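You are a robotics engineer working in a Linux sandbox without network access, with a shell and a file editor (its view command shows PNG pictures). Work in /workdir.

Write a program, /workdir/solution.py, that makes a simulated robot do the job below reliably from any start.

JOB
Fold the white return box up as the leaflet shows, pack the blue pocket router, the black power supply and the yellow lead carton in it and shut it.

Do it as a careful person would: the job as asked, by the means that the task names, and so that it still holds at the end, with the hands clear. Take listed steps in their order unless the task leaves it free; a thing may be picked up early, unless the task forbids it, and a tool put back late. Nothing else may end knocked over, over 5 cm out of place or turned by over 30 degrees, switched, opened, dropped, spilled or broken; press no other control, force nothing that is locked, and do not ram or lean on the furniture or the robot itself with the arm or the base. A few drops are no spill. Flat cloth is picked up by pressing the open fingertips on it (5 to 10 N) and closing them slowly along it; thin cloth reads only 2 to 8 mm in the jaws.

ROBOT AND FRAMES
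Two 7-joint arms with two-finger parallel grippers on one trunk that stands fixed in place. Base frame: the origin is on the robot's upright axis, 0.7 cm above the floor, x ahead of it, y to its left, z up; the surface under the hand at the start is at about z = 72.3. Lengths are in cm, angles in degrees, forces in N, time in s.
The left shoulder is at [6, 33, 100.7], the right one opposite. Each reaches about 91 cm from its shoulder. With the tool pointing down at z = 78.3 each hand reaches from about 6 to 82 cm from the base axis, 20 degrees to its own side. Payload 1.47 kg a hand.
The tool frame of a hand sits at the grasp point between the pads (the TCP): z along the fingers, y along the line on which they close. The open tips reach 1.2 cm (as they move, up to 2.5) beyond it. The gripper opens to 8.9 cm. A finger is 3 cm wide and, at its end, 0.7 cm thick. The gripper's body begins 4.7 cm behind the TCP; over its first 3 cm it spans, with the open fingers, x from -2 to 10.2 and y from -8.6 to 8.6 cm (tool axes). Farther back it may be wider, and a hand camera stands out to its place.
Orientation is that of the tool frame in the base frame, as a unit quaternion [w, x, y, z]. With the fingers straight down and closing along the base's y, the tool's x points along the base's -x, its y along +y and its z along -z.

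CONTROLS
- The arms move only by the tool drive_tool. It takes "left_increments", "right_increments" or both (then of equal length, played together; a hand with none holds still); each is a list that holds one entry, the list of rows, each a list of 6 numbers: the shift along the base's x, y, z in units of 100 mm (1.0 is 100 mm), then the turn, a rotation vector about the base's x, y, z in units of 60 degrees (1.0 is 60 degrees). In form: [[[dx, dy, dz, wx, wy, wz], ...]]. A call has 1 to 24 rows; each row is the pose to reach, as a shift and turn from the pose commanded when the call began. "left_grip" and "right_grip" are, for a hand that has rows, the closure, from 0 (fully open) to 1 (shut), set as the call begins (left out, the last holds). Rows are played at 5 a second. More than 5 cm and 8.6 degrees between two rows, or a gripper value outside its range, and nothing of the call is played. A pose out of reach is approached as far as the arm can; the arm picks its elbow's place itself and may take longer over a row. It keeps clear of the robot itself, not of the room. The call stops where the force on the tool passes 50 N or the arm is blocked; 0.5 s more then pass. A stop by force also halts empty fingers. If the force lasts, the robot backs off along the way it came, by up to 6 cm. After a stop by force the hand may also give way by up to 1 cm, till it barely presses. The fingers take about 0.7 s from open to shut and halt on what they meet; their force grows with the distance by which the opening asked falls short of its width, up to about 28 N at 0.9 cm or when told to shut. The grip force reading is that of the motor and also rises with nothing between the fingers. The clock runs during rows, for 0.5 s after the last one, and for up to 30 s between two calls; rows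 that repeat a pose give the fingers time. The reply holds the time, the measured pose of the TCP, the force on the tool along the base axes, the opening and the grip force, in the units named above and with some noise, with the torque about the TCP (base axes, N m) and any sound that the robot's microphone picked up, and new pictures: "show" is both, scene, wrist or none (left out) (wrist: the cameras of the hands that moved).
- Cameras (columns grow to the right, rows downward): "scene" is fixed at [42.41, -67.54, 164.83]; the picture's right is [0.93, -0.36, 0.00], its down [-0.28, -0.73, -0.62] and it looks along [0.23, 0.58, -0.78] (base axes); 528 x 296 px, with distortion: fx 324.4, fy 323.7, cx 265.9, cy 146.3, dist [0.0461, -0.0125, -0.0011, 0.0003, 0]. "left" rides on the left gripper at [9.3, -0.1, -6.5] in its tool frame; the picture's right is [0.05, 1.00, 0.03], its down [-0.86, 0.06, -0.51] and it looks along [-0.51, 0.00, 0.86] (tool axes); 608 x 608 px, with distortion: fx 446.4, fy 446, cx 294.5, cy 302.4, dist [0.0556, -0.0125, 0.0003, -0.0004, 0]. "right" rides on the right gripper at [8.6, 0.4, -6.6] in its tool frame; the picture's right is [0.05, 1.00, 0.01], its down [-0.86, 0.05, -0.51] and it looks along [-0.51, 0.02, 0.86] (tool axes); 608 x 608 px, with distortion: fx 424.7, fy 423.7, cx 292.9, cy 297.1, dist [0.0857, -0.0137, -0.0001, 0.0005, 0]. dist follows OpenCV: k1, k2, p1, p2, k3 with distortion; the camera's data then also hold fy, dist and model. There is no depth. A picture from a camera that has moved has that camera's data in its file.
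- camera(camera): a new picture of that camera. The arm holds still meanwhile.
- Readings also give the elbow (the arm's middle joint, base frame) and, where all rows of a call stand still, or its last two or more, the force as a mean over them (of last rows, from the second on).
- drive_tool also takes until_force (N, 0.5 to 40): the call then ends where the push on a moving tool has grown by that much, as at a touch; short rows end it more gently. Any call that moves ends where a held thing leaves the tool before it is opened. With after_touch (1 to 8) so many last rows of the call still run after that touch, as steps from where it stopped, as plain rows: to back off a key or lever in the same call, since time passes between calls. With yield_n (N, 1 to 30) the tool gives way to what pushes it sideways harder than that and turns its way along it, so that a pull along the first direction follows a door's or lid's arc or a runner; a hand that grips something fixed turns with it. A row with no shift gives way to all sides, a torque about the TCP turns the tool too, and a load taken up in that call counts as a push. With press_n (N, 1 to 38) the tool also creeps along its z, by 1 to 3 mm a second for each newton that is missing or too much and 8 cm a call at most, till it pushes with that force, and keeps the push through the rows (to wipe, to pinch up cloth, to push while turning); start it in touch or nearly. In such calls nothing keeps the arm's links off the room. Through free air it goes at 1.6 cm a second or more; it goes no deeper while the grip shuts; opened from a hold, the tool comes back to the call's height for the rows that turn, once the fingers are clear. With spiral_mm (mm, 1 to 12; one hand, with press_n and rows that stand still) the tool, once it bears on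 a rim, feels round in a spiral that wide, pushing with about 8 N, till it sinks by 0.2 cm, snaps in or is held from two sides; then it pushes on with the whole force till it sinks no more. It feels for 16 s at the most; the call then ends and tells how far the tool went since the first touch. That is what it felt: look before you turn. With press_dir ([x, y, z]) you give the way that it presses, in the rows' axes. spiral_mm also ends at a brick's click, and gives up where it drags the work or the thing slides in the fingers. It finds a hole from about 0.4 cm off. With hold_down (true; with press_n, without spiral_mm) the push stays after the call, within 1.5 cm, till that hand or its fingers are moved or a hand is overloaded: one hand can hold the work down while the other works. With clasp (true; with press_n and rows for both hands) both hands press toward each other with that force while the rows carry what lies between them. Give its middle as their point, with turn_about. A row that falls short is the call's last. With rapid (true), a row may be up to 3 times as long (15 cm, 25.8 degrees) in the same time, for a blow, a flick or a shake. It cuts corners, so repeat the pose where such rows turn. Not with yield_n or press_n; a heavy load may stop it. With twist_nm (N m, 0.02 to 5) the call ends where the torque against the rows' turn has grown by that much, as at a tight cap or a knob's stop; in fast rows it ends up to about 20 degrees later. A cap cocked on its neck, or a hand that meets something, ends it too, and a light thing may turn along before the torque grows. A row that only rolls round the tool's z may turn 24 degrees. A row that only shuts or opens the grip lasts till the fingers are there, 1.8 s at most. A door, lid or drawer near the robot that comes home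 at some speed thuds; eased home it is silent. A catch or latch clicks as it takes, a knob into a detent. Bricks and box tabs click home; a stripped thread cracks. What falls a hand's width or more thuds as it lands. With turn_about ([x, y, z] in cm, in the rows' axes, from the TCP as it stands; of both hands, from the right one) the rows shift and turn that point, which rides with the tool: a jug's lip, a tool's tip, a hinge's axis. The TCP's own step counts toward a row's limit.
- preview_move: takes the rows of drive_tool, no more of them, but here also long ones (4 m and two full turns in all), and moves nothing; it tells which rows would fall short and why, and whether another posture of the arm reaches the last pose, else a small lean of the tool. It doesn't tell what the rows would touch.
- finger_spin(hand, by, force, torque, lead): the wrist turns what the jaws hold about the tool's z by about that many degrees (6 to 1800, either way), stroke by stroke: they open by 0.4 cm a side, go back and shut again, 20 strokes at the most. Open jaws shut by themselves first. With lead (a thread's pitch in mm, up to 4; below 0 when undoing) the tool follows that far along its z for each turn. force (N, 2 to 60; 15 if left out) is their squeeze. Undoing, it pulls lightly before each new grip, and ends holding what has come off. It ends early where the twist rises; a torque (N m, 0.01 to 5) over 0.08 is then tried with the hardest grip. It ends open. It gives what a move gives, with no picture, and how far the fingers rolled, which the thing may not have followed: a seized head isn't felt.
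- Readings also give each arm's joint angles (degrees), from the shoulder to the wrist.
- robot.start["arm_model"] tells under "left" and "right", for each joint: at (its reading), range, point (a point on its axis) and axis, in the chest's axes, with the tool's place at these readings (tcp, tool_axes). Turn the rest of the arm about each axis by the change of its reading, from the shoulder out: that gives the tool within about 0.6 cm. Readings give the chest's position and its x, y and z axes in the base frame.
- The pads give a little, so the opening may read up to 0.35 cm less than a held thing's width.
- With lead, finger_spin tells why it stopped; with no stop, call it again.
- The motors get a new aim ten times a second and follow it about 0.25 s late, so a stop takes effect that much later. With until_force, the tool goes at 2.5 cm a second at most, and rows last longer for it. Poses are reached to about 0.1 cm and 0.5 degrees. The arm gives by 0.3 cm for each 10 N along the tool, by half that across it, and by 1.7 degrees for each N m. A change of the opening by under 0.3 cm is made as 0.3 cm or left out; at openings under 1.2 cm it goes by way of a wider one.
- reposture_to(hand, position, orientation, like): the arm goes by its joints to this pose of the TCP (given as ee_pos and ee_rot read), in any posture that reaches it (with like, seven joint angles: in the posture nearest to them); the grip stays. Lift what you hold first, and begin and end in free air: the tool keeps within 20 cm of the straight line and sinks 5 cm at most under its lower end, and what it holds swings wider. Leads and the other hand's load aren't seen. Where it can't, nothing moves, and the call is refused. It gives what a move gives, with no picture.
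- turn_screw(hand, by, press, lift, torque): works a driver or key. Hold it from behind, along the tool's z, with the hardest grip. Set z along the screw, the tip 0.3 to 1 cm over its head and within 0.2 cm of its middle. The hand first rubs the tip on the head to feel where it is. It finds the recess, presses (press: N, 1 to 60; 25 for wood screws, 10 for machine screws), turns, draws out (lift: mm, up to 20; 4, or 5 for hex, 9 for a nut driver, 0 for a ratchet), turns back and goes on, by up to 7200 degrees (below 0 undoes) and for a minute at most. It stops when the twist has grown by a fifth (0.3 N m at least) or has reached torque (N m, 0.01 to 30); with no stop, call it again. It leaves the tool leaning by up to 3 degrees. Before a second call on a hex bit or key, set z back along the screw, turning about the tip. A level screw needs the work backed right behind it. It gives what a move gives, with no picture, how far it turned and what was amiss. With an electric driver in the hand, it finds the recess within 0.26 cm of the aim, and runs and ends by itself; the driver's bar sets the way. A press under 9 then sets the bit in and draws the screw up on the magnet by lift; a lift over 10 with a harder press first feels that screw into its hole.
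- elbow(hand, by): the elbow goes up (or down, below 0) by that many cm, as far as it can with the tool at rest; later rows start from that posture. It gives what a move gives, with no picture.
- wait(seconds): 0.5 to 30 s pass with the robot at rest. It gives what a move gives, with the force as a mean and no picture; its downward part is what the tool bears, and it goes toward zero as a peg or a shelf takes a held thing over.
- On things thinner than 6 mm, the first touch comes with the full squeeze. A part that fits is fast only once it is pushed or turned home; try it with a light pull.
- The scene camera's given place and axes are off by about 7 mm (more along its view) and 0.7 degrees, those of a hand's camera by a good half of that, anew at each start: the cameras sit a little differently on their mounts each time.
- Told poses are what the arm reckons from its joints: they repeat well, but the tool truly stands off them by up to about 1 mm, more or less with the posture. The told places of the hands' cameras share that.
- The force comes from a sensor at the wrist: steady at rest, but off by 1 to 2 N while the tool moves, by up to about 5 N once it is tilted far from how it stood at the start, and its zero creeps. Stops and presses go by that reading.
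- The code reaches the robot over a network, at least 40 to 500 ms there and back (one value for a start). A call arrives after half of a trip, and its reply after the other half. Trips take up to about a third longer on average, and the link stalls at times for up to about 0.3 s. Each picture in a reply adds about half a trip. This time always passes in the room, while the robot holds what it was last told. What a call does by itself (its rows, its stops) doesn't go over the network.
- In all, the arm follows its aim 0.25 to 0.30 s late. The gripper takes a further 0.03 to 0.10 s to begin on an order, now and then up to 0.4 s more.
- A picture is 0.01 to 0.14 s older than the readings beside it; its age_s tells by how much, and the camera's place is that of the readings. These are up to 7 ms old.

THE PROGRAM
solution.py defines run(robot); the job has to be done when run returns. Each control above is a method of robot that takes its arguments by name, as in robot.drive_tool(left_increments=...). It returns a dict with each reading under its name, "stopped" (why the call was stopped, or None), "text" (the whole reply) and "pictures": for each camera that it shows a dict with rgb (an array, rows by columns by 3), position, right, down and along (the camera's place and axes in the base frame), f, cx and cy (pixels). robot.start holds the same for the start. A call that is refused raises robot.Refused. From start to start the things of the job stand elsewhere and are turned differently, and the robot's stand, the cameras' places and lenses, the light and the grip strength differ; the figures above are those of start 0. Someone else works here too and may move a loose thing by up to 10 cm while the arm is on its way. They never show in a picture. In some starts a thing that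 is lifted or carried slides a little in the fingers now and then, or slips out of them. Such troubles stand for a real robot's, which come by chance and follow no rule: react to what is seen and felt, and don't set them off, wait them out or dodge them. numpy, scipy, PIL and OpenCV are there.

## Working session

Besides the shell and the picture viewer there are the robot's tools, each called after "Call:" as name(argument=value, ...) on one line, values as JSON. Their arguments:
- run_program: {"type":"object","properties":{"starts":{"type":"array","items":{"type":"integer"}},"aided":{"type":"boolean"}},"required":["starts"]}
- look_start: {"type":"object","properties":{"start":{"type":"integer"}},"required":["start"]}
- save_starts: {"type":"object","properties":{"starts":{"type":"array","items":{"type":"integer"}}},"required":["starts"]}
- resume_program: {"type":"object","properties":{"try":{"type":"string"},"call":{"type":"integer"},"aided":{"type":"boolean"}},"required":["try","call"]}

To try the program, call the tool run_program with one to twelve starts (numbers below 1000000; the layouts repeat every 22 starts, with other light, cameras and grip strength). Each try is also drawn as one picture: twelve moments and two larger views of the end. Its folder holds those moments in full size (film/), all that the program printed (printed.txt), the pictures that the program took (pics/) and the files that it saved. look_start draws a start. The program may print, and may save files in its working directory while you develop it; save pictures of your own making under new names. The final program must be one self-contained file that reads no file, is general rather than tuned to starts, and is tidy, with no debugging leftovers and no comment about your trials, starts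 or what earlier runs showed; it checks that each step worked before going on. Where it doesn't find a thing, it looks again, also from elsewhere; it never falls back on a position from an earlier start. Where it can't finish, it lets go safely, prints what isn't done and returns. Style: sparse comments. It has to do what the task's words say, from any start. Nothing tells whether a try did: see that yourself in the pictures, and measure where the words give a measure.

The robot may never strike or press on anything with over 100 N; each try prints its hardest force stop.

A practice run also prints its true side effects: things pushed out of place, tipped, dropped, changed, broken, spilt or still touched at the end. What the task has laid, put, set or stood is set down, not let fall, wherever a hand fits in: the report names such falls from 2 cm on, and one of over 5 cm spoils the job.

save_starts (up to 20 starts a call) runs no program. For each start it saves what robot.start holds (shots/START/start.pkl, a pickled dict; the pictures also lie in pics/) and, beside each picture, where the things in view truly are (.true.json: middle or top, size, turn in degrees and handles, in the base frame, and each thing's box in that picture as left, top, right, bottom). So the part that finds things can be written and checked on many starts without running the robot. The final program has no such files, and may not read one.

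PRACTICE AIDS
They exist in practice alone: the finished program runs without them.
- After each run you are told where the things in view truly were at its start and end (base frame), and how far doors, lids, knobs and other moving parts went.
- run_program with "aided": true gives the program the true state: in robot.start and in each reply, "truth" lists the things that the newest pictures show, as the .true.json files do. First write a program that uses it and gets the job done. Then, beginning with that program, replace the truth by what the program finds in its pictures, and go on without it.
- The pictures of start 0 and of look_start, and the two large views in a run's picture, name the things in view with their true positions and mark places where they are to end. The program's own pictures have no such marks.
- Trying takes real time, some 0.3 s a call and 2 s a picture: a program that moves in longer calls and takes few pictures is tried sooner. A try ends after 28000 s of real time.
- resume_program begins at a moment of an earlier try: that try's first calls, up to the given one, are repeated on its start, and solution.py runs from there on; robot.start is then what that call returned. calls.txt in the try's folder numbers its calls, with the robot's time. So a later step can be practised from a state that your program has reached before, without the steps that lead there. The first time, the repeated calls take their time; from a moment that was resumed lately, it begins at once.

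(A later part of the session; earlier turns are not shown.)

```bash
cd /workdir; ls runs/004*; D=$(dirname $(find runs/004* -name log.txt)); grep -v "chest\|torque\|elbow\|gripper_force\|contact_force" $D/log.txt | cut -c1-700 | uniq | awk '!s[$0]++' | tail -70;  tail -1 $D/log.txt | cut -c1-1500; python3 -c "
import cv2, numpy as np, pickle
ims=[pickle.load(open(f'$D/g{i}.pkl','rb'))[0]['pictures']['left']['rgb'][::-1,::-1,::-1] for i in range(6)]
im=np.vstack([np.hstack(ims[i*3:i*3+3]) for i in range(2)])
cv2.imwrite('v/a.png', (255*(im/255.)**.55).astype('u1'))
"
```

```text
calls.txt
film
film.png
g0.pkl
g1.pkl
g2.pkl
g3.pkl
g4.pkl
g5.pkl
log.txt
pics
printed.txt
solution.py
top0.pkl
top1.pkl
top2.pkl
top3.pkl
top4.pkl
t: 5.3
left_ee_pos: [55.05, -14.04, 95.07]
left_ee_rot: [0.122, 0.697, -0.696, 0.124]
left_gripper_width: 8.89
left_joint angles: [35.7, 32.9, 5.2, 79.1, 15.0, 55.9, -57.3]
right_ee_pos: [34.95, -45.0, 100.0]
right_ee_rot: [0.001, 0.0, 1.0, 0.0]
right_gripper_width: 8.89
right_joint angles: [51.5, -61.7, -49.8, 137.1, -42.3, 92.2, -159.8]
left joints allow a turn about the tool's z of: [150.0, -250.0]
t: 8.4
left_ee_pos: [56.05, 1.9, 94.98]
left_ee_rot: [-0.122, -0.696, 0.697, -0.124]
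left_joint angles: [22.3, 17.2, 4.4, 101.5, 20.6, 53.8, -74.9]
left joints allow a turn about the tool's z of: [100.0, -260.0]
t: 10.6
left_ee_pos: [56.02, 11.91, 92.02]
left_joint angles: [14.5, 12.6, 1.9, 112.0, 24.1, 51.9, -88.1]
right_ee_pos: [34.96, -44.99, 100.0]
left joints allow a turn about the tool's z of: [90.0, -270.0]
t: 17.3
left_ee_pos: [40.01, 29.9, 99.93]
left_ee_rot: [0.001, 0.708, -0.707, 0.001]
left_joint angles: [11.6, -26.4, -5.5, 136.7, -2.5, 69.6, -82.4]
right_ee_pos: [55.05, -16.0, 94.99]
right_ee_rot: [-0.125, 0.697, 0.696, 0.121]
right_joint angles: [126.9, -19.5, -109.2, 113.9, 1.2, 54.2, -74.8]
right joints allow a turn about the tool's z of: [260.0, -140.0]
t: 19.4
left_ee_pos: [40.0, 29.94, 99.92]
right_ee_pos: [54.9, -3.9, 95.0]
right_ee_rot: [-0.123, 0.697, 0.696, 0.123]
right_joint angles: [149.3, -26.4, -116.4, 106.8, -7.5, 50.9, -57.4]
right joints allow a turn about the tool's z of: [240.0, -150.0]
t: 25.2
left_ee_pos: [39.98, 18.14, 106.76]
left_ee_rot: [0.312, -0.634, 0.635, 0.313]
left_joint angles: [20.6, 4.7, 27.8, 103.9, -36.4, 112.3, -42.5]
left hand out of reach, approached as far as the arm can: row 8 (row 8: the arm would meet the other arm; short by 0.7 cm and 3.0 degrees)
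right_ee_pos: [39.99, -10.01, 99.98]
right_ee_rot: [-0.002, 0.708, 0.706, 0.001]
right_joint angles: [144.0, 28.2, -120.5, 123.5, 25.5, 73.4, -77.4]
left joints allow a turn about the tool's z of: [130.0, -210.0]
t: 29.0
left_ee_pos: [39.99, 18.14, 106.75]
right_ee_pos: [40.0, -9.96, 100.01]
right_ee_rot: [-0.001, 1.0, -0.001, 0.0]
right_joint angles: [137.8, 33.9, -117.1, 122.9, 30.8, 76.2, 8.1]
right joints allow a turn about the tool's z of: [0.0, -200.0]
t: 35.0
left_ee_pos: [39.98, 18.14, 106.75]
left_mean force: [-0.27, -0.12, -0.24]
right_ee_pos: [40.01, -9.99, 100.02]
right_ee_rot: [0.001, -0.706, 0.708, -0.001]
right_mean force: [-0.09, -0.1, -0.18]
right_gripper_width: 4.4
right_joint angles: [138.5, 33.2, -117.4, 123.0, 30.1, 75.8, 98.8]
right joints allow a turn about the tool's z of: [0.0, -290.0]
t: 37.0
left_mean force: [-0.26, -0.12, -0.26]
right_mean force: [-0.08, -0.03, -0.16]
right_gripper_width: 0.0
{'stopped': None, 'text': 'right hand would fall short: row 2 (row 2: joint 1 at its end (1 is at the shoulder); short by 31.6 cm and 0.0 degrees; no clear posture reaches the last pose from here)', 'right hand would fall short': 'row 2 (row 2: joint 1 at its end (1 is at the shoulder); short by 31.6 cm and 0.0 degrees; no clear posture reaches the last pose from here)', 'truth': [{'name': 'white return box', 'centre': [55.1, -11.3, 72.9], 'size': [20.3, 16.3, 0.3], 'yaw': 3.0, 'tilt': 0, 'foot_top_z': [72.8, 73.1]}, {'name': 'blue pocket router', 'centre': [51.0, -36.8, 73.8], 'size': [5.8, 8.6, 2.1], 'yaw': 72.0, 'tilt': 0, 'foot_top_z': [72.8, 74.9]}, {'name': 'white return box inside', '
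{'stopped': None, 'text': "t: 47.1\nleft_ee_pos: [39.99, 18.16, 106.75]\nleft_ee_rot: [0.312, -0.634, 0.635, 0.313]\nleft_contact_force: [-0.2, 0.0, 0.0]\nleft_wrist_torque: [0.0, -0.04, -0.01]\nleft_gripper_width: 8.89\nleft_gripper_force: 0.0\nleft_joint angles: [20.5, 4.7, 27.8, 103.9, -36.4, 112.3, -42.5]\nleft_elbow: [11.68, 28.21, 129.52]\nright_ee_pos: [71.98, -41.36, 103.14]\nright_ee_rot: [0.0, 1.0, 0.001, 0.0]\nright_contact_force: [0.2, -0.5, -0.4]\nright_wrist_torque: [0.08, 0.04, -0.01]\nright_gripper_width: 0.0\nright_gripper_force: 16.9\nright_joint angles: [166.1, -57.6, -144.6, 21.2, -30.3, 104.5, -1.5]\nright_elbow: [33.02, -36.49, 112.81]\nright hand out of reach, approached as far as the arm can: row 12 (row 12: the arm is stretched; short by 1.9 cm and 0.0 degrees)\nright joints allow a turn about the tool's z of: [180.0, -170.0]\nchest position: [0.0, 0.01, 100.68]\nchest axes: [[1.0, 0.0, 0.0], [0.0, 1.0, 0.0], [0.0, 0.0, 1.0]]", 't': 47.1, 'left_ee_pos': [39.99, 18.16, 106.75], 'left_ee_rot': [0.312, -0.634, 0.635, 0.313], 'left_contact_force': [-0.2, 0.0, 0.0], 'left_wrist_torque': [0.0, -0.04, -0.01], 'left_gripper_width': 8.89, 'left_gripper_force': 0.0, 'left_joint angles': [20.5, 4.7, 27.8, 103.9, -36.4, 112.3, -42.5], 'left_elbow': [11.68, 28.21, 129.52], 'right_ee_pos': [71.98, -41.36, 103.14], 'right_ee_rot': [0.0, 1.0, 0.001, 0.0], 'right_contact_force': [0.2, -0.5, -0.4], 'right_wrist_torque': [0.08, 0.04, -0.01], 'right_gripper_width': 0.0, 
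```

View /workdir/v/a.png

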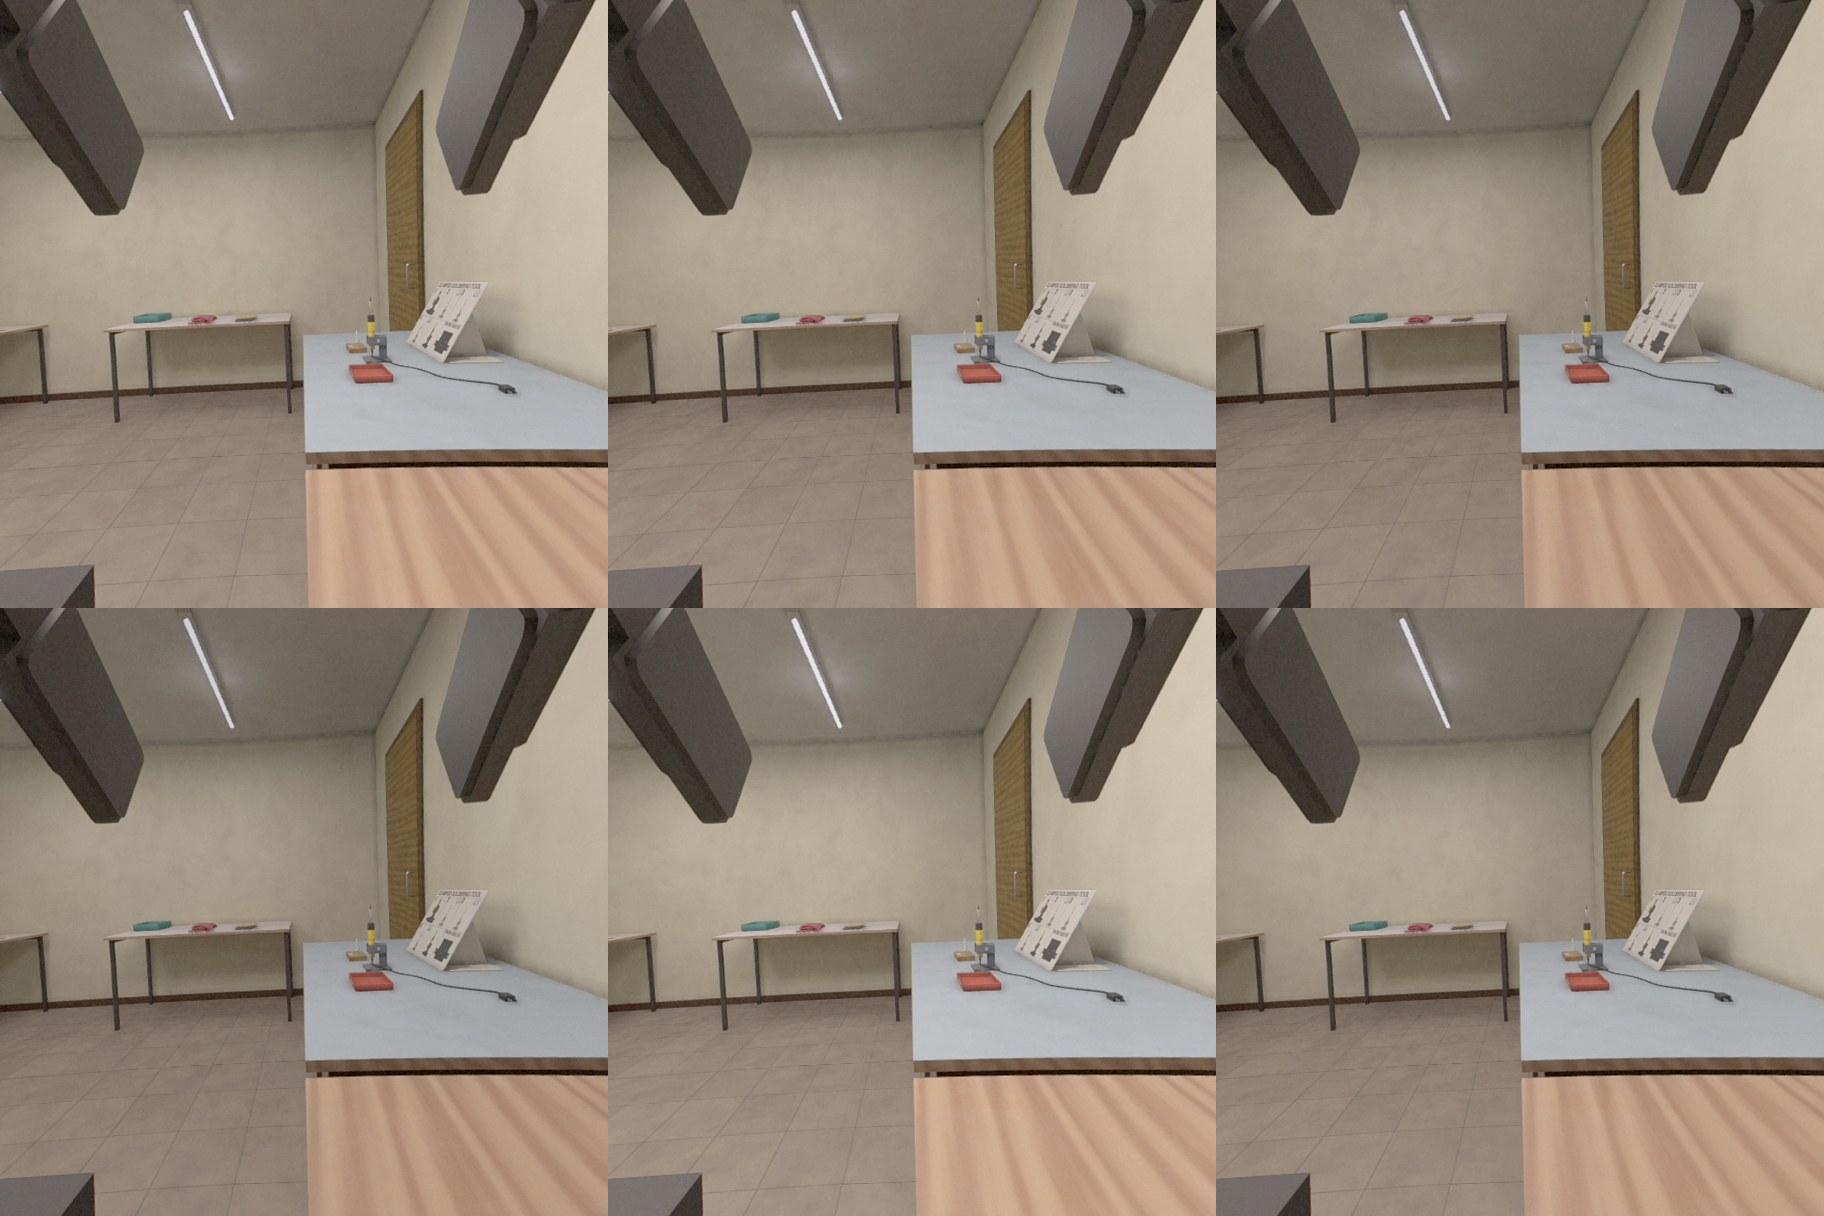

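```bash
cd /workdir; cat > lib0.py <<'E'
import numpy as np, cv2, json, pickle
from scipy.spatial.transform import Rotation as Rot
np.set_printoptions(precision=2,suppress=True,linewidth=200)
_LOG=[]
def log(*a):
    if not _LOG: _LOG.append(open('log.txt','w'))
    print(*a,file=_LOG[0],flush=True)
def quat_R(q): return Rot.from_quat([q[1],q[2],q[3],q[0]]).as_matrix()
def R_quat(R):
    q=Rot.from_matrix(R).as_quat(); return [float(q[3]),float(q[0]),float(q[1]),float(q[2])]
def rot(axis,deg):
    a=np.array(axis,float); a/=np.linalg.norm(a); t=np.radians(deg)
    K=np.array([[0,-a[2],a[1]],[a[2],0,-a[0]],[-a[1],a[0],0]])
    return np.eye(3)+np.sin(t)*K+(1-np.cos(t))*K@K
X,Y,Z=np.eye(3)
def V(*a): return np.array(a,float)
def ori(cam,lean_to=0,lean=0):
    "camera azimuth; the body leans toward azimuth lean_to"
    return rot(rot(Z,lean_to)@Y,lean)@rot(Z,cam)@np.diag([1.,-1,-1])
def rv(R): return Rot.from_matrix(R).as_rotvec()
class Kin:
    def __init__(s,m,chest):
        s.at=np.array(m['at']); s.lim=np.array(m['range']); s.P=np.array(m['point'])+chest; s.A=np.array(m['axis'])
        s.tcp=np.array(m['tcp'])+chest; s.R=np.array(m['tool_axes']).T
    def fk(s,q):
        R=np.eye(3); t=np.zeros(3); P=[];A=[]
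        for i in range(7):
            p=R@s.P[i]+t; a=R@s.A[i]; P.append(p); A.append(a)
            Q=rot(a,q[i]-s.at[i]); R=Q@R; t=Q@(t-p)+p
        return R@s.tcp+t,R@s.R,np.array(P),np.array(A)
    def ik(s,p,R,q0,it=60,pull=0.3):
        q=np.array(q0,float)
        for k in range(it):
            t,Q,P,A=s.fk(q)
            e=np.r_[(p-t)/30,rv(R@Q.T)]
            J=np.vstack([np.cross(A,t-P).T/30,A.T])
            Ji=J.T@np.linalg.inv(J@J.T+1e-3*np.eye(6))
            g=np.zeros(7); g[2]=-np.radians(q[2])*(pull if k<it-15 else 0)
            d=Ji@e+(np.eye(7)-Ji@J)@g
            d*=min(1,.4/max(1e-9,abs(d).max()))
            q=np.clip(q+np.degrees(d),s.lim[:,0]+2,s.lim[:,1]-2)
            if abs(d).max()<1e-4: break
        return q,np.linalg.norm(e)*30
    def nice(s,p,R):
        az=np.degrees(np.arctan2(*(p-s.P[0])[1::-1]))
        cam=np.degrees(np.arctan2(R[1,0]+R[0,1],R[0,0]-R[1,1]))
        sg=s.A[0][2]
        j7=-sg*((cam-az+180)%360-180)
        return s.ik(p,R,[sg*az,10,0,100,0,70,np.clip(j7,-160,160)])
class Bot:
    def __init__(s,robot):
        s.r=robot; s.last=robot.start
        s.cmd={h:s.pose(h) for h in ('left','right')}
        if 'arm_model' in s.last: s.kin={h:Kin(s.last['arm_model'][h],np.array(s.last['chest position'])) for h in s.cmd}
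    def pose(s,h): return np.array(s.last[h+'_ee_pos'],float),quat_R(s.last[h+'_ee_rot'])
    def F(s,h): return np.array(s.last.get(h+'_mean force',s.last[h+'_contact_force']))
    def rep(s,h,p,R):
        p=np.array(p,float); q,e=s.kin[h].nice(p,R)
        s.last=s.r.reposture_to(hand=h,position=list(map(float,p)),orientation=R_quat(R),like=list(map(float,q))); s.cmd[h]=s.pose(h)
        log('rep',h,q,e,s.last[h+'_joint angles'],s.pose(h)[0]-p,s.extra())
    def extra(s):
        return {k:v for k,v in s.last.items() if v is not None and not k.startswith(('left_','right_','chest','text','truth','pictures','left joints','right joints'))}
    def shot(s,h,name=None):
        r=s.r.camera(camera=h)
        if name: pickle.dump((r,{k:v for k,v in s.last.items() if k!='pictures'}),open(name+'.pkl','wb'))
        return r
    def go(s,step=4.0,astep=7.0,grip=None,rest=0,**kw):
        goals={h:kw.pop(h) for h in ('left','right') if h in kw}
        goals={h:(g if isinstance(g,list) else [g]) for h,g in goals.items()}
        paths={h:[] for h in goals}; cur={h:s.cmd[h] for h in goals}
        for j in range(len(next(iter(goals.values())))):
            n=1
            for h in goals:
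                p,R=goals[h][j]; p0,R0=cur[h]
                n=max(n,int(np.ceil(np.linalg.norm(np.array(p)-p0)/step)),int(np.ceil(np.degrees(np.linalg.norm(rv(R@R0.T)))/astep)))
            for h in goals:
                p,R=goals[h][j]; p0,R0=cur[h]; w=rv(R@R0.T)
                paths[h]+=[(p0+(np.array(p)-p0)*k/n,Rot.from_rotvec(w*k/n).as_matrix()@R0) for k in range(1,n+1)]
                cur[h]=paths[h][-1]
        for h in goals: paths[h]+=[cur[h]]*rest; n=len(paths[h])
        for i in range(0,n,24):
            a=dict(kw)
            for h in paths:
                p0,R0=s.cmd[h]
                a[h+'_increments']=[[[*map(float,(p-p0)/10),*map(float,np.degrees(rv(R@R0.T))/60)] for p,R in paths[h][i:i+24]]]
                if grip is not None: a[h+'_grip']=grip
            s.last=s.r.drive_tool(**a)
            ex=s.extra(); odd=len(ex)>1 or 'press_n' in kw
            for h in paths: s.cmd[h]=paths[h][i:i+24][-1] if not odd else s.pose(h)
            if odd: log('  !',ex)
            if s.last['stopped'] or 'out of reach' in s.last['text'] or (odd and 'until_force' in kw): break
        return s.last
def tr(r): return {t['name'].replace('white return box ',''):t for t in r.get('truth',[])}
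def angles(r): return {k:round(t['now']) for k,t in tr(r).items() if abs(t.get('now',0))>.5}
E
cat lib0.py > solution.py; cat >> solution.py <<'E'
def run(robot):
    b=Bot(robot)
    b.rep('right',[45,-25,100],ori(0))
    b.rep('left',[45,25,105],ori(90))
    b.go(left=([45,14,112],ori(90,90,58)))
    b.go(right=([45,-10,96],ori(0))); b.shot('left','g0')
    b.go(right=([45,-10,96],ori(-90))); b.shot('left','g1')
    for i,g in enumerate([.5,1]):
        b.go(right=b.cmd['right'],grip=g); b.shot('left',f'g{i+2}')
    b.go(left=([45,9,110],ori(90,90,70)))
    b.go(right=([45,2,99],ori(-90))); b.shot('left','g4')
    b.go(right=([45,2,99],ori(0))); b.shot('left','g5')
E
cat > vis0.py <<'E'
import numpy as np, cv2
def project(c,P):
    d=np.asarray(P,float)-c['position']; z=d@c['along']
    x=d@c['right']/z; y=d@c['down']/z; r2=x*x+y*y; k1,k2,p1,p2,k3=c['dist']
    g=1+k1*r2+k2*r2*r2+k3*r2**3
    u=c['f']*(x*g+2*p1*x*y+p2*(r2+2*x*x))+c['cx']; v=c['fy']*(y*g+p1*(r2+2*y*y)+2*p2*x*y)+c['cy']
    bad=(z<=0)|(r2>2.2)
    return np.stack([np.where(bad,-1e4,u),np.where(bad,-1e4,v)],-1)
def ortho(c,o,ex,ey,xr,yr,s):
    xs=np.arange(xr[0],xr[1],1/s); ys=np.arange(yr[0],yr[1],1/s)
    P=np.array(o)+xs[None,:,None]*np.array(ex)+ys[:,None,None]*np.array(ey)
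    m=project(c,P).astype('f4')
    return cv2.remap(np.ascontiguousarray(c['rgb'][...,::-1]),m[...,0],m[...,1],cv2.INTER_CUBIC)
def grid(im,xr,yr,s,d=1,lab=2):
    o=im.copy()
    for x in range(int(np.ceil(xr[0])),int(xr[1])+1):
        if x%d==0: cv2.line(o,(int((x-xr[0])*s),0),(int((x-xr[0])*s),im.shape[0]),(255,80,0) if x%5 else (0,0,255),1)
    for y in range(int(np.ceil(yr[0])),int(yr[1])+1):
        if y%d==0: cv2.line(o,(0,int((y-yr[0])*s)),(im.shape[1],int((y-yr[0])*s)),(255,80,0) if y%5 else (0,0,255),1)
    o=cv2.addWeighted(o,.25,im,.75,0)
    for x in range(int(np.ceil(xr[0])),int(xr[1])+1):
        if x%lab==0: cv2.putText(o,str(x),(int((x-xr[0])*s)-5,12),0,.4,(0,0,255),1)
    for y in range(int(np.ceil(yr[0])),int(yr[1])+1):
        if y%lab==0: cv2.putText(o,str(y),(0,int((y-yr[0])*s)+4),0,.4,(0,0,255),1)
    return o
E
python3 - <<'E'
from vis0 import *; import pickle
a=np.radians(2.9); u=np.array([np.cos(a),np.sin(a),0]); v=np.array([-u[1],u[0],0])
ims=[]
for i,xr in [(0,(-20,6)),(2,(6,34))]:
    c=pickle.load(open(f'runs/004_start7/top{i}.pkl','rb'))[0]['pictures']['left']
    ims.append(ortho(c,[55.1,-11.3,73.1],v,u,xr,(-17,17),28))
cv2.imwrite('v/b.png',grid(np.hstack(ims),(-20,34),(-17,17),28))
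E
```

```text
(no output)
```

Call:
run_program(starts=[7], aided=true)

```text
start 7: the program ran to its end; ended at 31 s after 16 calls; force stops 0; side effects: none; picture: runs/005_start7/film.png
truly, at the start (base frame, cm): white return box middle [55.1, -11.3, 72.9], turned 3.0 degrees; blue pocket router middle [51.0, -36.8, 73.8], turned 72.0 degrees; white return box inside top [55.1, -11.1, 73.1], turned 3.0 degrees; black power supply middle [58.2, 32.3, 73.9], turned -36.0 degrees; yellow lead carton middle [66.0, -35.7, 73.9], turned 14.0 degrees; white return box left lid wing middle [42.6, 8.9, 72.9], turned to 0.0 degrees (shut 90.0, open 0.0); white return box lid middle [54.1, 9.2, 72.9], turned to 0.0 degrees (shut 90.0, open 0.0); white return box left back ear middle [42.1, -1.5, 72.9], turned to 0.0 degrees (shut 90.0, open 0.0); white return box back wall middle [54.6, -0.8, 72.9], turned to -0.0 degrees (shut 90.0, open 0.0); white return box lid flap middle [53.6, 18.7, 72.9], turned to 0.0 degrees (shut 90.0, open 0.0); white return box left side middle [42.6, -12.0, 72.9], turned to 0.0 degrees (shut 90.0, open 0.0); white return box right lid wing middle [65.6, 10.1, 72.9], turned to 0.0 degrees (shut 90.0, open 0.0); white return box right back ear middle [67.1, -0.2, 72.9], turned to 0.0 degrees (shut 90.0, open 0.0); white return box left front ear middle [43.2, -22.7, 72.9], turned to -0.0 degrees (shut 90.0, open 0.0); white return box inner wall middle [55.9, -27.1, 72.9], turned to 0.0 degrees (shut 90.0, open 0.0); white return box wall top middle [55.8, -24.5, 72.9], turned to -0.0 degrees (shut 90.0, open 0.0)
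truly, at the end (base frame, cm): white return box middle [55.1, -11.3, 72.9], turned 3.0 degrees; blue pocket router middle [51.0, -36.8, 73.8], turned 72.0 degrees; white return box inside top [55.1, -11.1, 73.1], turned 3.0 degrees; black power supply middle [58.2, 32.3, 73.9], turned -36.0 degrees; yellow lead carton middle [66.0, -35.7, 73.9], turned 14.0 degrees; white return box left back ear middle [42.1, -1.5, 72.9], turned to 0.0 degrees (shut 90.0, open 0.0); white return box left lid wing middle [42.6, 8.9, 72.9], turned to 0.0 degrees (shut 90.0, open 0.0); white return box back wall middle [54.6, -0.8, 72.9], turned to -0.0 degrees (shut 90.0, open 0.0); white return box lid middle [54.1, 9.2, 72.9], turned to 0.0 degrees (shut 90.0, open 0.0); white return box left side middle [42.6, -12.0, 72.9], turned to 0.0 degrees (shut 90.0, open 0.0); white return box lid flap middle [53.6, 18.7, 72.9], turned to 0.0 degrees (shut 90.0, open 0.0); white return box right lid wing middle [65.6, 10.1, 72.9], turned to 0.0 degrees (shut 90.0, open 0.0); white return box right back ear middle [67.1, -0.2, 72.9], turned to 0.0 degrees (shut 90.0, open 0.0); white return box left front ear middle [43.2, -22.7, 72.9], turned to -0.0 degrees (shut 90.0, open 0.0); white return box right side middle [67.6, -10.7, 72.9], turned to 0.0 degrees (shut 90.0, open 0.0); white return box front wall middle [55.7, -21.8, 72.9], turned to -0.0 degrees (shut 90.0, open 0.0)
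truly, parts that move: white return box left lid wing turns from 90 (shut) to 0 (open) degrees: 0 at the start, 0 to 0 on the way, 0 at the end; white return box lid turns from 90 (shut) to 0 (open) degrees: 0 at the start, 0 to 0 on the way, 0 at the end; white return box left back ear turns from 90 (shut) to 0 (open) degrees: 0 at the start, 0 to 0 on the way, 0 at the end; white return box back wall turns from 90 (shut) to 0 (open) degrees: -0 at the start, -0 to -0 on the way, -0 at the end; white return box lid flap turns from 90 (shut) to 0 (open) degrees: 0 at the start, 0 to 0 on the way, 0 at the end; white return box left side turns from 90 (shut) to 0 (open) degrees: 0 at the start, 0 to 0 on the way, 0 at the end; white return box right lid wing turns from 90 (shut) to 0 (open) degrees: 0 at the start, 0 to 0 on the way, 0 at the end; white return box right back ear turns from 90 (shut) to 0 (open) degrees: 0 at the start, 0 to 0 on the way, 0 at the end
```

View /workdir/v/b.png

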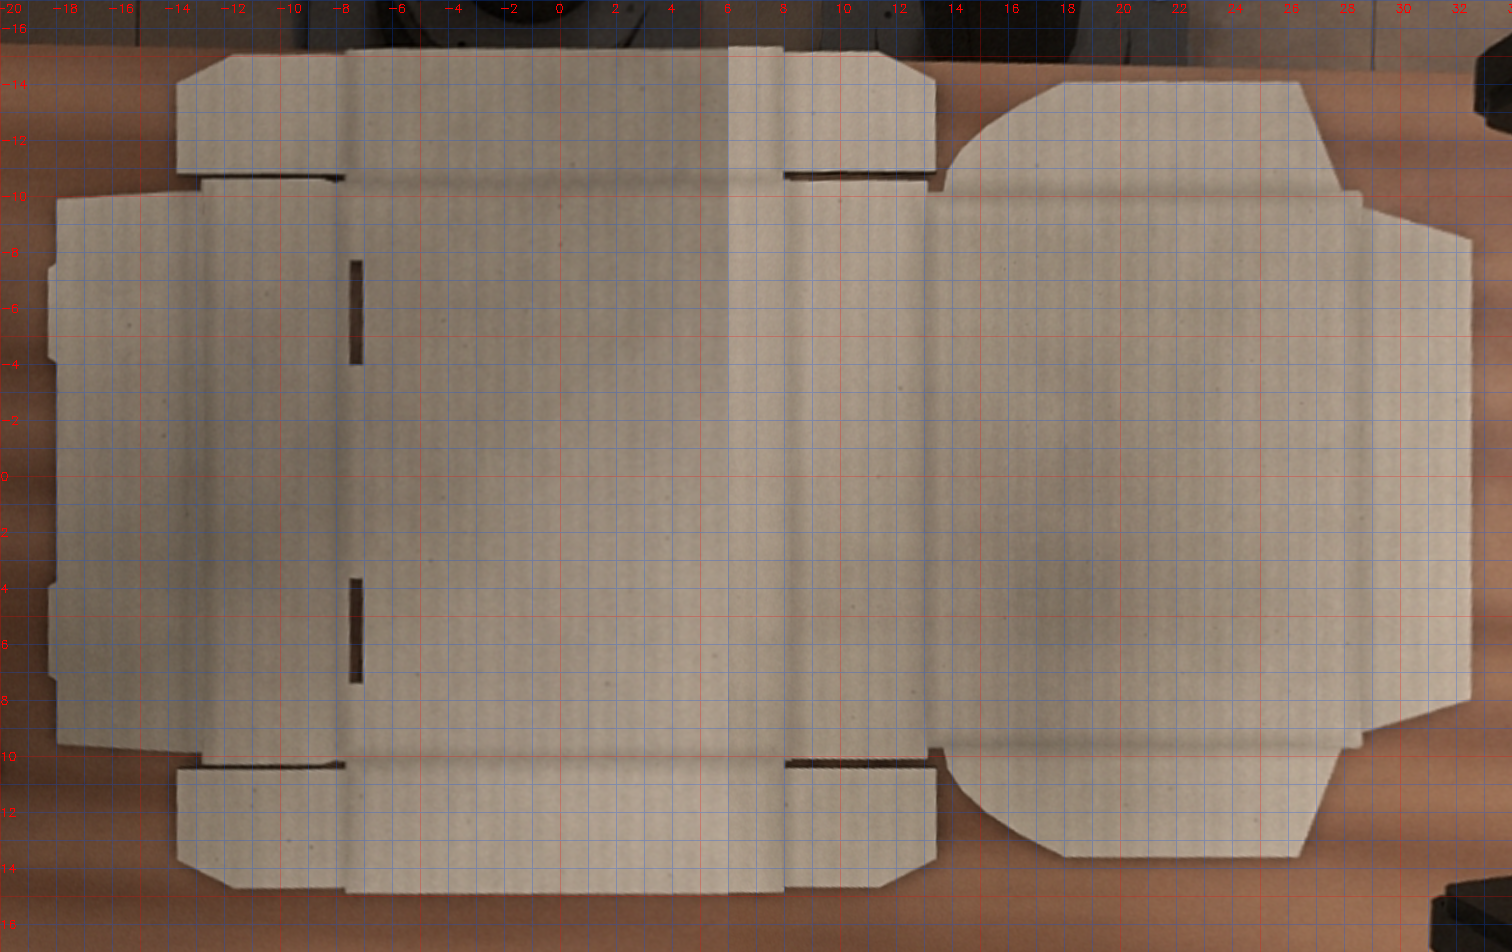

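```bash
cd /workdir; cat runs/005_start7/log.txt; python3 - <<'E'
from vis0 import *; from lib0 import *
ims=[]
for i,ax in [(0,0),(1,1),(2,1),(3,1)]:
    r,l=pickle.load(open(f'runs/005_start7/g{i}.pkl','rb'))
    c=r['pictures']['left']; R=quat_R(l['right_ee_rot'])
    im=ortho(c,l['right_ee_pos'],R[:,ax],R[:,2],(-10,12),(-21,4),18)
    ims.append(grid((255*(im/255.)**.5).astype('u1'),(-10,12),(-21,4),18))
ims2=[]
for i,ax in [(4,1),(5,0)]:
    r,l=pickle.load(open(f'runs/005_start7/g{i}.pkl','rb'))
    c=r['pictures']['left']; R=quat_R(l['right_ee_rot'])
    im=ortho(c,l['right_ee_pos'],R[:,ax],R[:,2],(-11,11),(-12,4),36)
    ims2.append(grid((255*(im/255.)**.5).astype('u1'),(-11,11),(-12,4),36))
    print(R.T@(c['position']-l['right_ee_pos']))
cv2.imwrite('v/b.png',np.vstack([np.hstack(ims),np.hstack(ims2)]))
E
```

```text
rep right [ 11.58 -14.89  -0.   126.92  -0.    67.96  11.58] 0.0007810300674965646 [12.0, -14.9, -0.3, 127.0, -0.3, 67.9, 11.9] [ 0.    0.01 -0.03] {'t': 4.1}
rep left [ 11.61 -15.76   0.01 119.54   0.    76.23 101.61] 0.0006125453979225791 [9.5, -15.8, 1.9, 119.5, 0.4, 76.3, 101.3] [-0.06  0.03  0.04] {'t': 10.0}
[-16.16   0.39  -4.38]
[ -0.3  -16.21  -4.28]
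```

View /workdir/v/b.png

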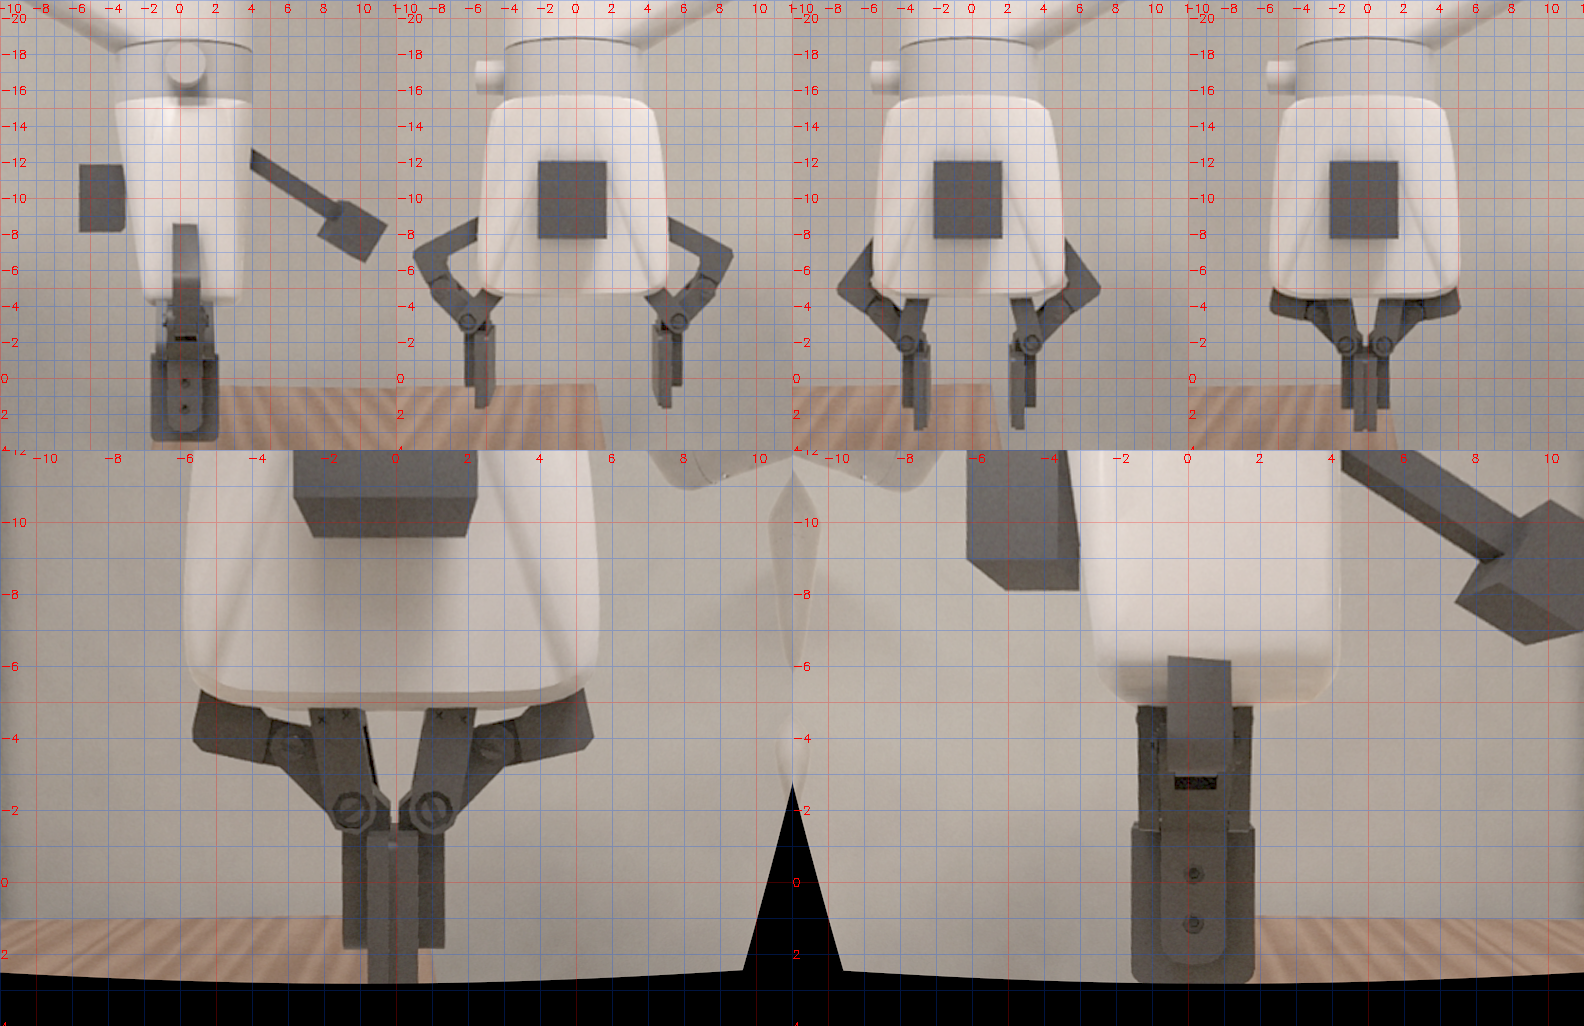

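```bash
cd /workdir
cat >> lib0.py <<'E'
def tipz(w): return np.sqrt(5.5**2-(w/2-.9)**2)-3.0
class Frame:
    def __init__(s,o,yaw): s.o=np.array(o,float); s.R=rot(Z,yaw); s.yaw=yaw
    def __call__(s,p,R,pt=(0,0,2.43)):
        Rw=s.R@R; return s.o+s.R@np.array(p,float)-Rw@np.array(pt,float),Rw
    def inv(s,pose,pt=(0,0,2.43)): return s.R.T@(pose[0]+pose[1]@np.array(pt,float)-s.o)
E
cat lib0.py > solution.py; cat >> solution.py <<'E'
def run(robot):
    b=Bot(robot); B=Frame([55.1,-11.3,72.8],2.9)
    RL=ori(90,90,25); RR=ori(-90)
    b.rep('left',*B([0,20,22],RL))
    b.rep('right',*B([-15,-12,22],RR))
    pl=(1.5,0,2.43)
    w=4.4; pr=(0,w/2,tipz(w))
    b.go(left=B([0,6,1.5],RL,pl),grip=1)
    b.go(right=B([-15.6,-3,2],RR,pr),grip=.5,rest=2)
    def st(h,pt,tag=''): log(tag,h,B.inv(b.pose(h),pt),B.R.T@b.F(h),b.last[h+'_gripper_width'])
    st('left',pl); st('right',pr)
    b.go(left=B([0,6,-1],RL,pl),step=.12,until_force=3); st('left',pl,'touch')
    b.go(left=b.cmd['left'],rest=6,press_n=12,press_dir=[0,0,-1],hold_down=True); st('left',pl,'hold')
    RR=ori(-90,180,8)
    b.go(right=B([-15.4,-3,0.05],RR,pr),rest=2); st('right',pr)
    for u in np.arange(-15.2,-14.4,.05):
        b.go(right=B([u,-3,0.05],RR,pr),rest=2); st('right',pr,u)
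        if abs((B.R.T@b.F('right'))[0])>5: break
    r=-u-10.15
    for a in [3,6,10,15,20,30,40,50,60,70,80]:
        t=np.radians(a)
        b.go(right=B([-10.15-r*np.cos(t),-3,0.05+r*np.sin(t)-.01*a],RR,pr),rest=2); st('right',pr,a)
        if a in (20,60): log(angles(b.shot('right')))
    for u in [-10.4,-10,-9.5,-9,-8.5]:
        b.go(right=B([u,-3,3.5],RR,pr),rest=2); st('right',pr,u)
    log(angles(b.shot('right')))
    for u in [-9,-9.5,-10,-10.5,-11,-11.5,-12]:
        b.go(right=B([u,-3,3.5],RR,pr),rest=2); st('right',pr,u)
    log(angles(b.shot('right')))
    b.go(right=B([-12,-3,10],RR,pr)); log(angles(b.shot('right')))
    for i in range(3):
        robot.wait(seconds=20); log(angles(b.shot('right')))
E
```

```text
(no output)
```

Call:
run_program(starts=[7], aided=true)

```text
start 7: the program ran to its end; ended at 151 s after 58 calls; force stops 0; side effects: return box is still touched; picture: runs/006_start7/film.png
truly, at the start (base frame, cm): white return box middle [55.1, -11.3, 72.9], turned 3.0 degrees; blue pocket router middle [51.0, -36.8, 73.8], turned 72.0 degrees; white return box inside top [55.1, -11.1, 73.1], turned 3.0 degrees; black power supply middle [58.2, 32.3, 73.9], turned -36.0 degrees; yellow lead carton middle [66.0, -35.7, 73.9], turned 14.0 degrees; white return box left lid wing middle [42.6, 8.9, 72.9], turned to 0.0 degrees (shut 90.0, open 0.0); white return box lid middle [54.1, 9.2, 72.9], turned to 0.0 degrees (shut 90.0, open 0.0); white return box left back ear middle [42.1, -1.5, 72.9], turned to 0.0 degrees (shut 90.0, open 0.0); white return box back wall middle [54.6, -0.8, 72.9], turned to -0.0 degrees (shut 90.0, open 0.0); white return box lid flap middle [53.6, 18.7, 72.9], turned to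 0.0 degrees (shut 90.0, open 0.0); white return box left side middle [42.6, -12.0, 72.9], turned to 0.0 degrees (shut 90.0, open 0.0); white return box right lid wing middle [65.6, 10.1, 72.9], turned to 0.0 degrees (shut 90.0, open 0.0); white return box right back ear middle [67.1, -0.2, 72.9], turned to 0.0 degrees (shut 90.0, open 0.0); white return box left front ear middle [43.2, -22.7, 72.9], turned to -0.0 degrees (shut 90.0, open 0.0); white return box inner wall middle [55.9, -27.1, 72.9], turned to 0.0 degrees (shut 90.0, open 0.0); white return box wall top middle [55.8, -24.5, 72.9], turned to -0.0 degrees (shut 90.0, open 0.0)
truly, at the end (base frame, cm): white return box middle [55.4, -11.5, 72.9], turned 3.0 degrees; blue pocket router middle [51.0, -36.8, 73.8], turned 72.0 degrees; white return box inside top [55.4, -11.3, 73.1], turned 3.0 degrees; black power supply middle [58.2, 32.3, 73.9], turned -36.0 degrees; yellow lead carton middle [66.0, -35.7, 73.9], turned 14.0 degrees; white return box back wall middle [54.9, -1.0, 72.9], turned to 0.0 degrees (shut 90.0, open 0.0); white return box left side middle [42.9, -12.1, 73.0], turned to 0.8 degrees (shut 90.0, open 0.0); white return box left back ear middle [42.4, -1.6, 73.0], turned to 0.0 degrees (shut 90.0, open 0.0); white return box right back ear middle [67.4, -0.4, 73.0], turned to 0.0 degrees (shut 90.0, open 0.0); white return box right side middle [67.9, -10.9, 73.0], turned to 0.0 degrees (shut 90.0, open 0.0); white return box left front ear middle [43.4, -22.8, 73.0], turned to -0.0 degrees (shut 90.0, open 0.0); white return box lid middle [54.4, 9.0, 72.9], turned to -0.0 degrees (shut 90.0, open 0.0); white return box front wall middle [55.9, -22.0, 72.9], turned to -0.0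 degrees (shut 90.0, open 0.0); white return box wall top middle [56.0, -24.7, 72.9], turned to -0.0 degrees (shut 90.0, open 0.0); white return box left lid wing middle [42.9, 8.8, 72.9], turned to 0.0 degrees (shut 90.0, open 0.0); white return box right lid wing middle [65.9, 9.9, 72.9], turned to 0.0 degrees (shut 90.0, open 0.0)
truly, parts that move: white return box left lid wing turns from 90 (shut) to 0 (open) degrees: 0 at the start, 0 to 0 on the way, 0 at the end; white return box lid turns from 90 (shut) to 0 (open) degrees: 0 at the start, 0 to 0 on the way, -0 at the end; white return box left back ear turns from 90 (shut) to 0 (open) degrees: 0 at the start, 0 to 0 on the way, 0 at the end; white return box back wall turns from 90 (shut) to 0 (open) degrees: -0 at the start, -0 to -0 on the way, 0 at the end; white return box lid flap turns from 90 (shut) to 0 (open) degrees: 0 at the start, 0 to 0 on the way, 0 at the end; white return box left side turns from 90 (shut) to 0 (open) degrees: 0 at the start, 0 to 0.8 on the way, 0.8 at the end; white return box right lid wing turns from 90 (shut) to 0 (open) degrees: 0 at the start, 0 to 0 on the way, 0 at the end; white return box right back ear turns from 90 (shut) to 0 (open) degrees: 0 at the start, 0 to 0 on the way, 0 at the end
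```

```bash
cd /workdir; cat $(ls -d runs/* | tail -1)/log.txt
```

```text
rep left [ 17.69   5.97  -0.03 113.63  28.97  54.79  94.78] 2.094391434500051e-06 [20.0, 6.1, -2.6, 113.5, 29.3, 55.1, 94.6] [ 0.    0.02 -0.03] {'t': 5.6}
rep right [ 14.45 -21.69   0.   137.5   -0.    64.19 101.56] 4.212118938740033e-05 [15.4, -21.6, -0.7, 137.4, -0.4, 64.2, 101.8] [0.04 0.03 0.01] {'t': 11.6}
 left [0.   6.01 1.55] [ 0.01  0.17 -0.55] 0.0
 right [-15.68  -3.05   1.95] [ 0.33  0.46 -0.41] 4.44
  ! {'stopped': "stopped in row 14 (left hand): the force on the tool changed by as much as was asked; the commanded pose now lies on the row's line, as far along as the tool got", 't': 19.9, 'stopped in row 14 (left hand)': "the force on the tool changed by as much as was asked; the commanded pose now lies on the row's line, as far along as the tool got"}
touch left [0.02 5.94 0.29] [0.3  0.08 0.2 ] 0.0
  ! {'t': 22.2}
hold left [0.12 5.87 0.24] [-3.31  2.85 10.86] 0.0
 right [-15.52  -3.05  -0.01] [ 0.09  0.13 -0.04] 4.44
-15.2 right [-15.36  -3.09   0.02] [ 0.01 -0.01 -0.1 ] 4.44
-15.149999999999999 right [-15.22  -3.02   0.01] [ 0.03 -0.05 -0.13] 4.44
-15.099999999999998 right [-15.22  -3.02   0.02] [-0.03 -0.08 -0.11] 4.44
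-15.049999999999997 right [-15.22  -3.02   0.02] [-0.06 -0.06 -0.17] 4.44
-14.999999999999996 right [-15.08  -3.05   0.03] [-0.09 -0.12 -0.18] 4.44
-14.949999999999996 right [-15.08  -3.05   0.04] [-0.1  -0.15 -0.2 ] 4.44
-14.899999999999995 right [-15.01  -3.07   0.05] [-0.08 -0.14 -0.22] 4.44
-14.849999999999994 right [-15.01  -3.07   0.06] [-0.04 -0.09 -0.21] 4.44
-14.799999999999994 right [-14.88  -3.06  -0.06] [-0.03 -0.07 -0.16] 4.44
-14.749999999999993 right [-14.82  -3.11  -0.04] [ 0.04 -0.08 -0.16] 4.44
-14.699999999999992 right [-14.83  -3.11  -0.04] [ 0.12 -0.07 -0.21] 4.44
-14.649999999999991 right [-14.73  -3.09  -0.03] [-0.89 -0.37 -0.1 ] 4.49
-14.59999999999999 right [-14.72  -3.09  -0.02] [-1.12 -0.54 -0.27] 4.49
-14.54999999999999 right [-14.71  -3.09  -0.02] [-2.33 -0.89  0.07] 4.51
-14.49999999999999 right [-14.71  -3.09  -0.02] [-2.36 -0.98  0.08] 4.51
-14.449999999999989 right [-14.69  -3.08  -0.03] [-3.6  -0.16  0.49] 4.55
3 right [-14.56  -3.04   0.19] [-0.37  0.06 -0.37] 4.44
6 right [-14.51  -3.14   0.42] [ 0.23 -0.04 -0.27] 4.44
10 right [-14.49  -3.08   0.66] [ 0.12 -0.06 -0.28] 4.44
15 right [-14.42  -3.13   0.95] [ 0.18  0.   -0.15] 4.44
20 right [-14.3   -3.08   1.28] [ 0.29 -0.15 -0.29] 4.44
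{'left side': 1}
30 right [-13.96  -3.1    1.9 ] [ 0.28  0.06 -0.2 ] 4.44
40 right [-13.55  -3.03   2.37] [ 0.27 -0.06 -0.27] 4.44
50 right [-12.98  -3.09   2.79] [ 0.3  -0.08 -0.27] 4.44
60 right [-12.42  -3.07   3.12] [ 0.26 -0.13 -0.38] 4.44
{'left side': 1}
70 right [-11.69  -3.09   3.37] [ 0.39 -0.05 -0.21] 4.44
80 right [-10.99  -3.09   3.43] [ 0.39 -0.04 -0.22] 4.44
-10.4 right [-10.51  -3.05   3.45] [ 0.41 -0.   -0.14] 4.44
-10 right [-10.13  -3.06   3.48] [ 0.44  0.03 -0.27] 4.44
-9.5 right [-9.62 -3.06  3.49] [ 0.39 -0.11 -0.33] 4.44
-9 right [-9.11 -3.13  3.46] [ 0.36  0.   -0.24] 4.44
-8.5 right [-8.58 -3.06  3.44] [ 0.33  0.02 -0.33] 4.44
{'left side': 1}
-9 right [-9.06 -3.07  3.45] [ 0.41 -0.09 -0.23] 4.44
-9.5 right [-9.54 -3.08  3.5 ] [ 0.35 -0.06 -0.37] 4.44
-10 right [-10.11  -3.09   3.49] [ 0.21 -0.01 -0.32] 4.44
-10.5 right [-10.53  -3.09   3.52] [ 0.4  -0.14 -0.28] 4.44
-11 right [-11.11  -3.09   3.5 ] [ 0.23 -0.03 -0.38] 4.44
-11.5 right [-11.58  -3.12   3.42] [ 0.34 -0.03 -0.36] 4.44
-12 right [-12.1   -3.11   3.43] [ 0.37  0.07 -0.31] 4.44
{'left side': 1}
{'left side': 1}
{'left side': 1}
{'left side': 1}
{'left side': 1}
```

```bash
cd /workdir; sed -i "s/if odd: log('  !',ex)/if odd: log('  !',{k:str(v)[:110] for k,v in ex.items() if not k.startswith('stopped ')})/" lib0.py; cat lib0.py > solution.py; cat >> solution.py <<'E'
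def run(robot):
    b=Bot(robot); B=Frame([55.1,-11.3,72.8],2.9)
    RL=ori(90,90,25); RR=ori(-90)
    b.rep('left',*B([0,20,22],RL))
    b.rep('right',*B([-15,-12,22],RR))
    pl=(1.5,0,2.43)
    w=4.4
    b.go(left=B([0,5,1.5],RL,pl),grip=1)
    def st(h,pt,tag=''): log(tag,h,B.inv(b.pose(h),pt),B.R.T@b.F(h),b.last[h+'_gripper_width'],B.R.T@b.F('left'))
    b.go(left=B([0,5,-1],RL,pl),step=.12,until_force=3); st('left',pl,'touch')
    b.go(left=b.cmd['left'],rest=6,press_n=28,press_dir=[0,0,-1],hold_down=True); st('left',pl,'hold')
    for s,lean in [(-1,5),(1,5)]:
        pr=(0,-s*w/2,tipz(w))
        RR=rot(Y,s*lean)@ori(-90)
        b.go(right=[B([s*15.4,-3,9],RR,pr),B([s*15.4,-3,1],RR,pr)],grip=.5,rest=2)
        b.go(right=B([s*15.4,-3,0.03],RR,pr),rest=2); st('right',pr)
        b.go(right=B([s*14.4,-3,0.03],RR,pr),step=.3); st('right',pr)
        path=[]
        for a in [3,6,10,15,20,30]:
            t=np.radians(a); r=4.2
            path.append(B([s*(10.15+r*np.cos(t)),-3,0.03+r*np.sin(t)],RR,pr))
        b.go(right=path,rest=2); st('right',pr,a)
        sh=b.shot('right'); log(angles(sh),tr(sh)['white return box'])
        if not angles(sh) or max(angles(sh).values())<5: 
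            b.go(right=B([s*12,-3,10],RR,pr)); continue
        for u,z in [(13.5,2.3),(13,2.6),(12,3),(11,3.3),(10.4,3.5),(10,3.5),(9.5,3.5),(9,3.5),(8.5,3.5)]:
            b.go(right=B([s*u,-3,z],RR,pr),rest=2); st('right',pr,u)
        log(angles(b.shot('right')))
        for u in [9,9.5,10,10.5,11,11.5,12,13,14]:
            b.go(right=B([s*u,-3,3.5],RR,pr),rest=2); st('right',pr,u)
        b.go(right=B([s*14,-3,10],RR,pr)); log(angles(b.shot('right')))
        robot.wait(seconds=20); log(angles(b.shot('right')))
E
```

```text
(no output)
```

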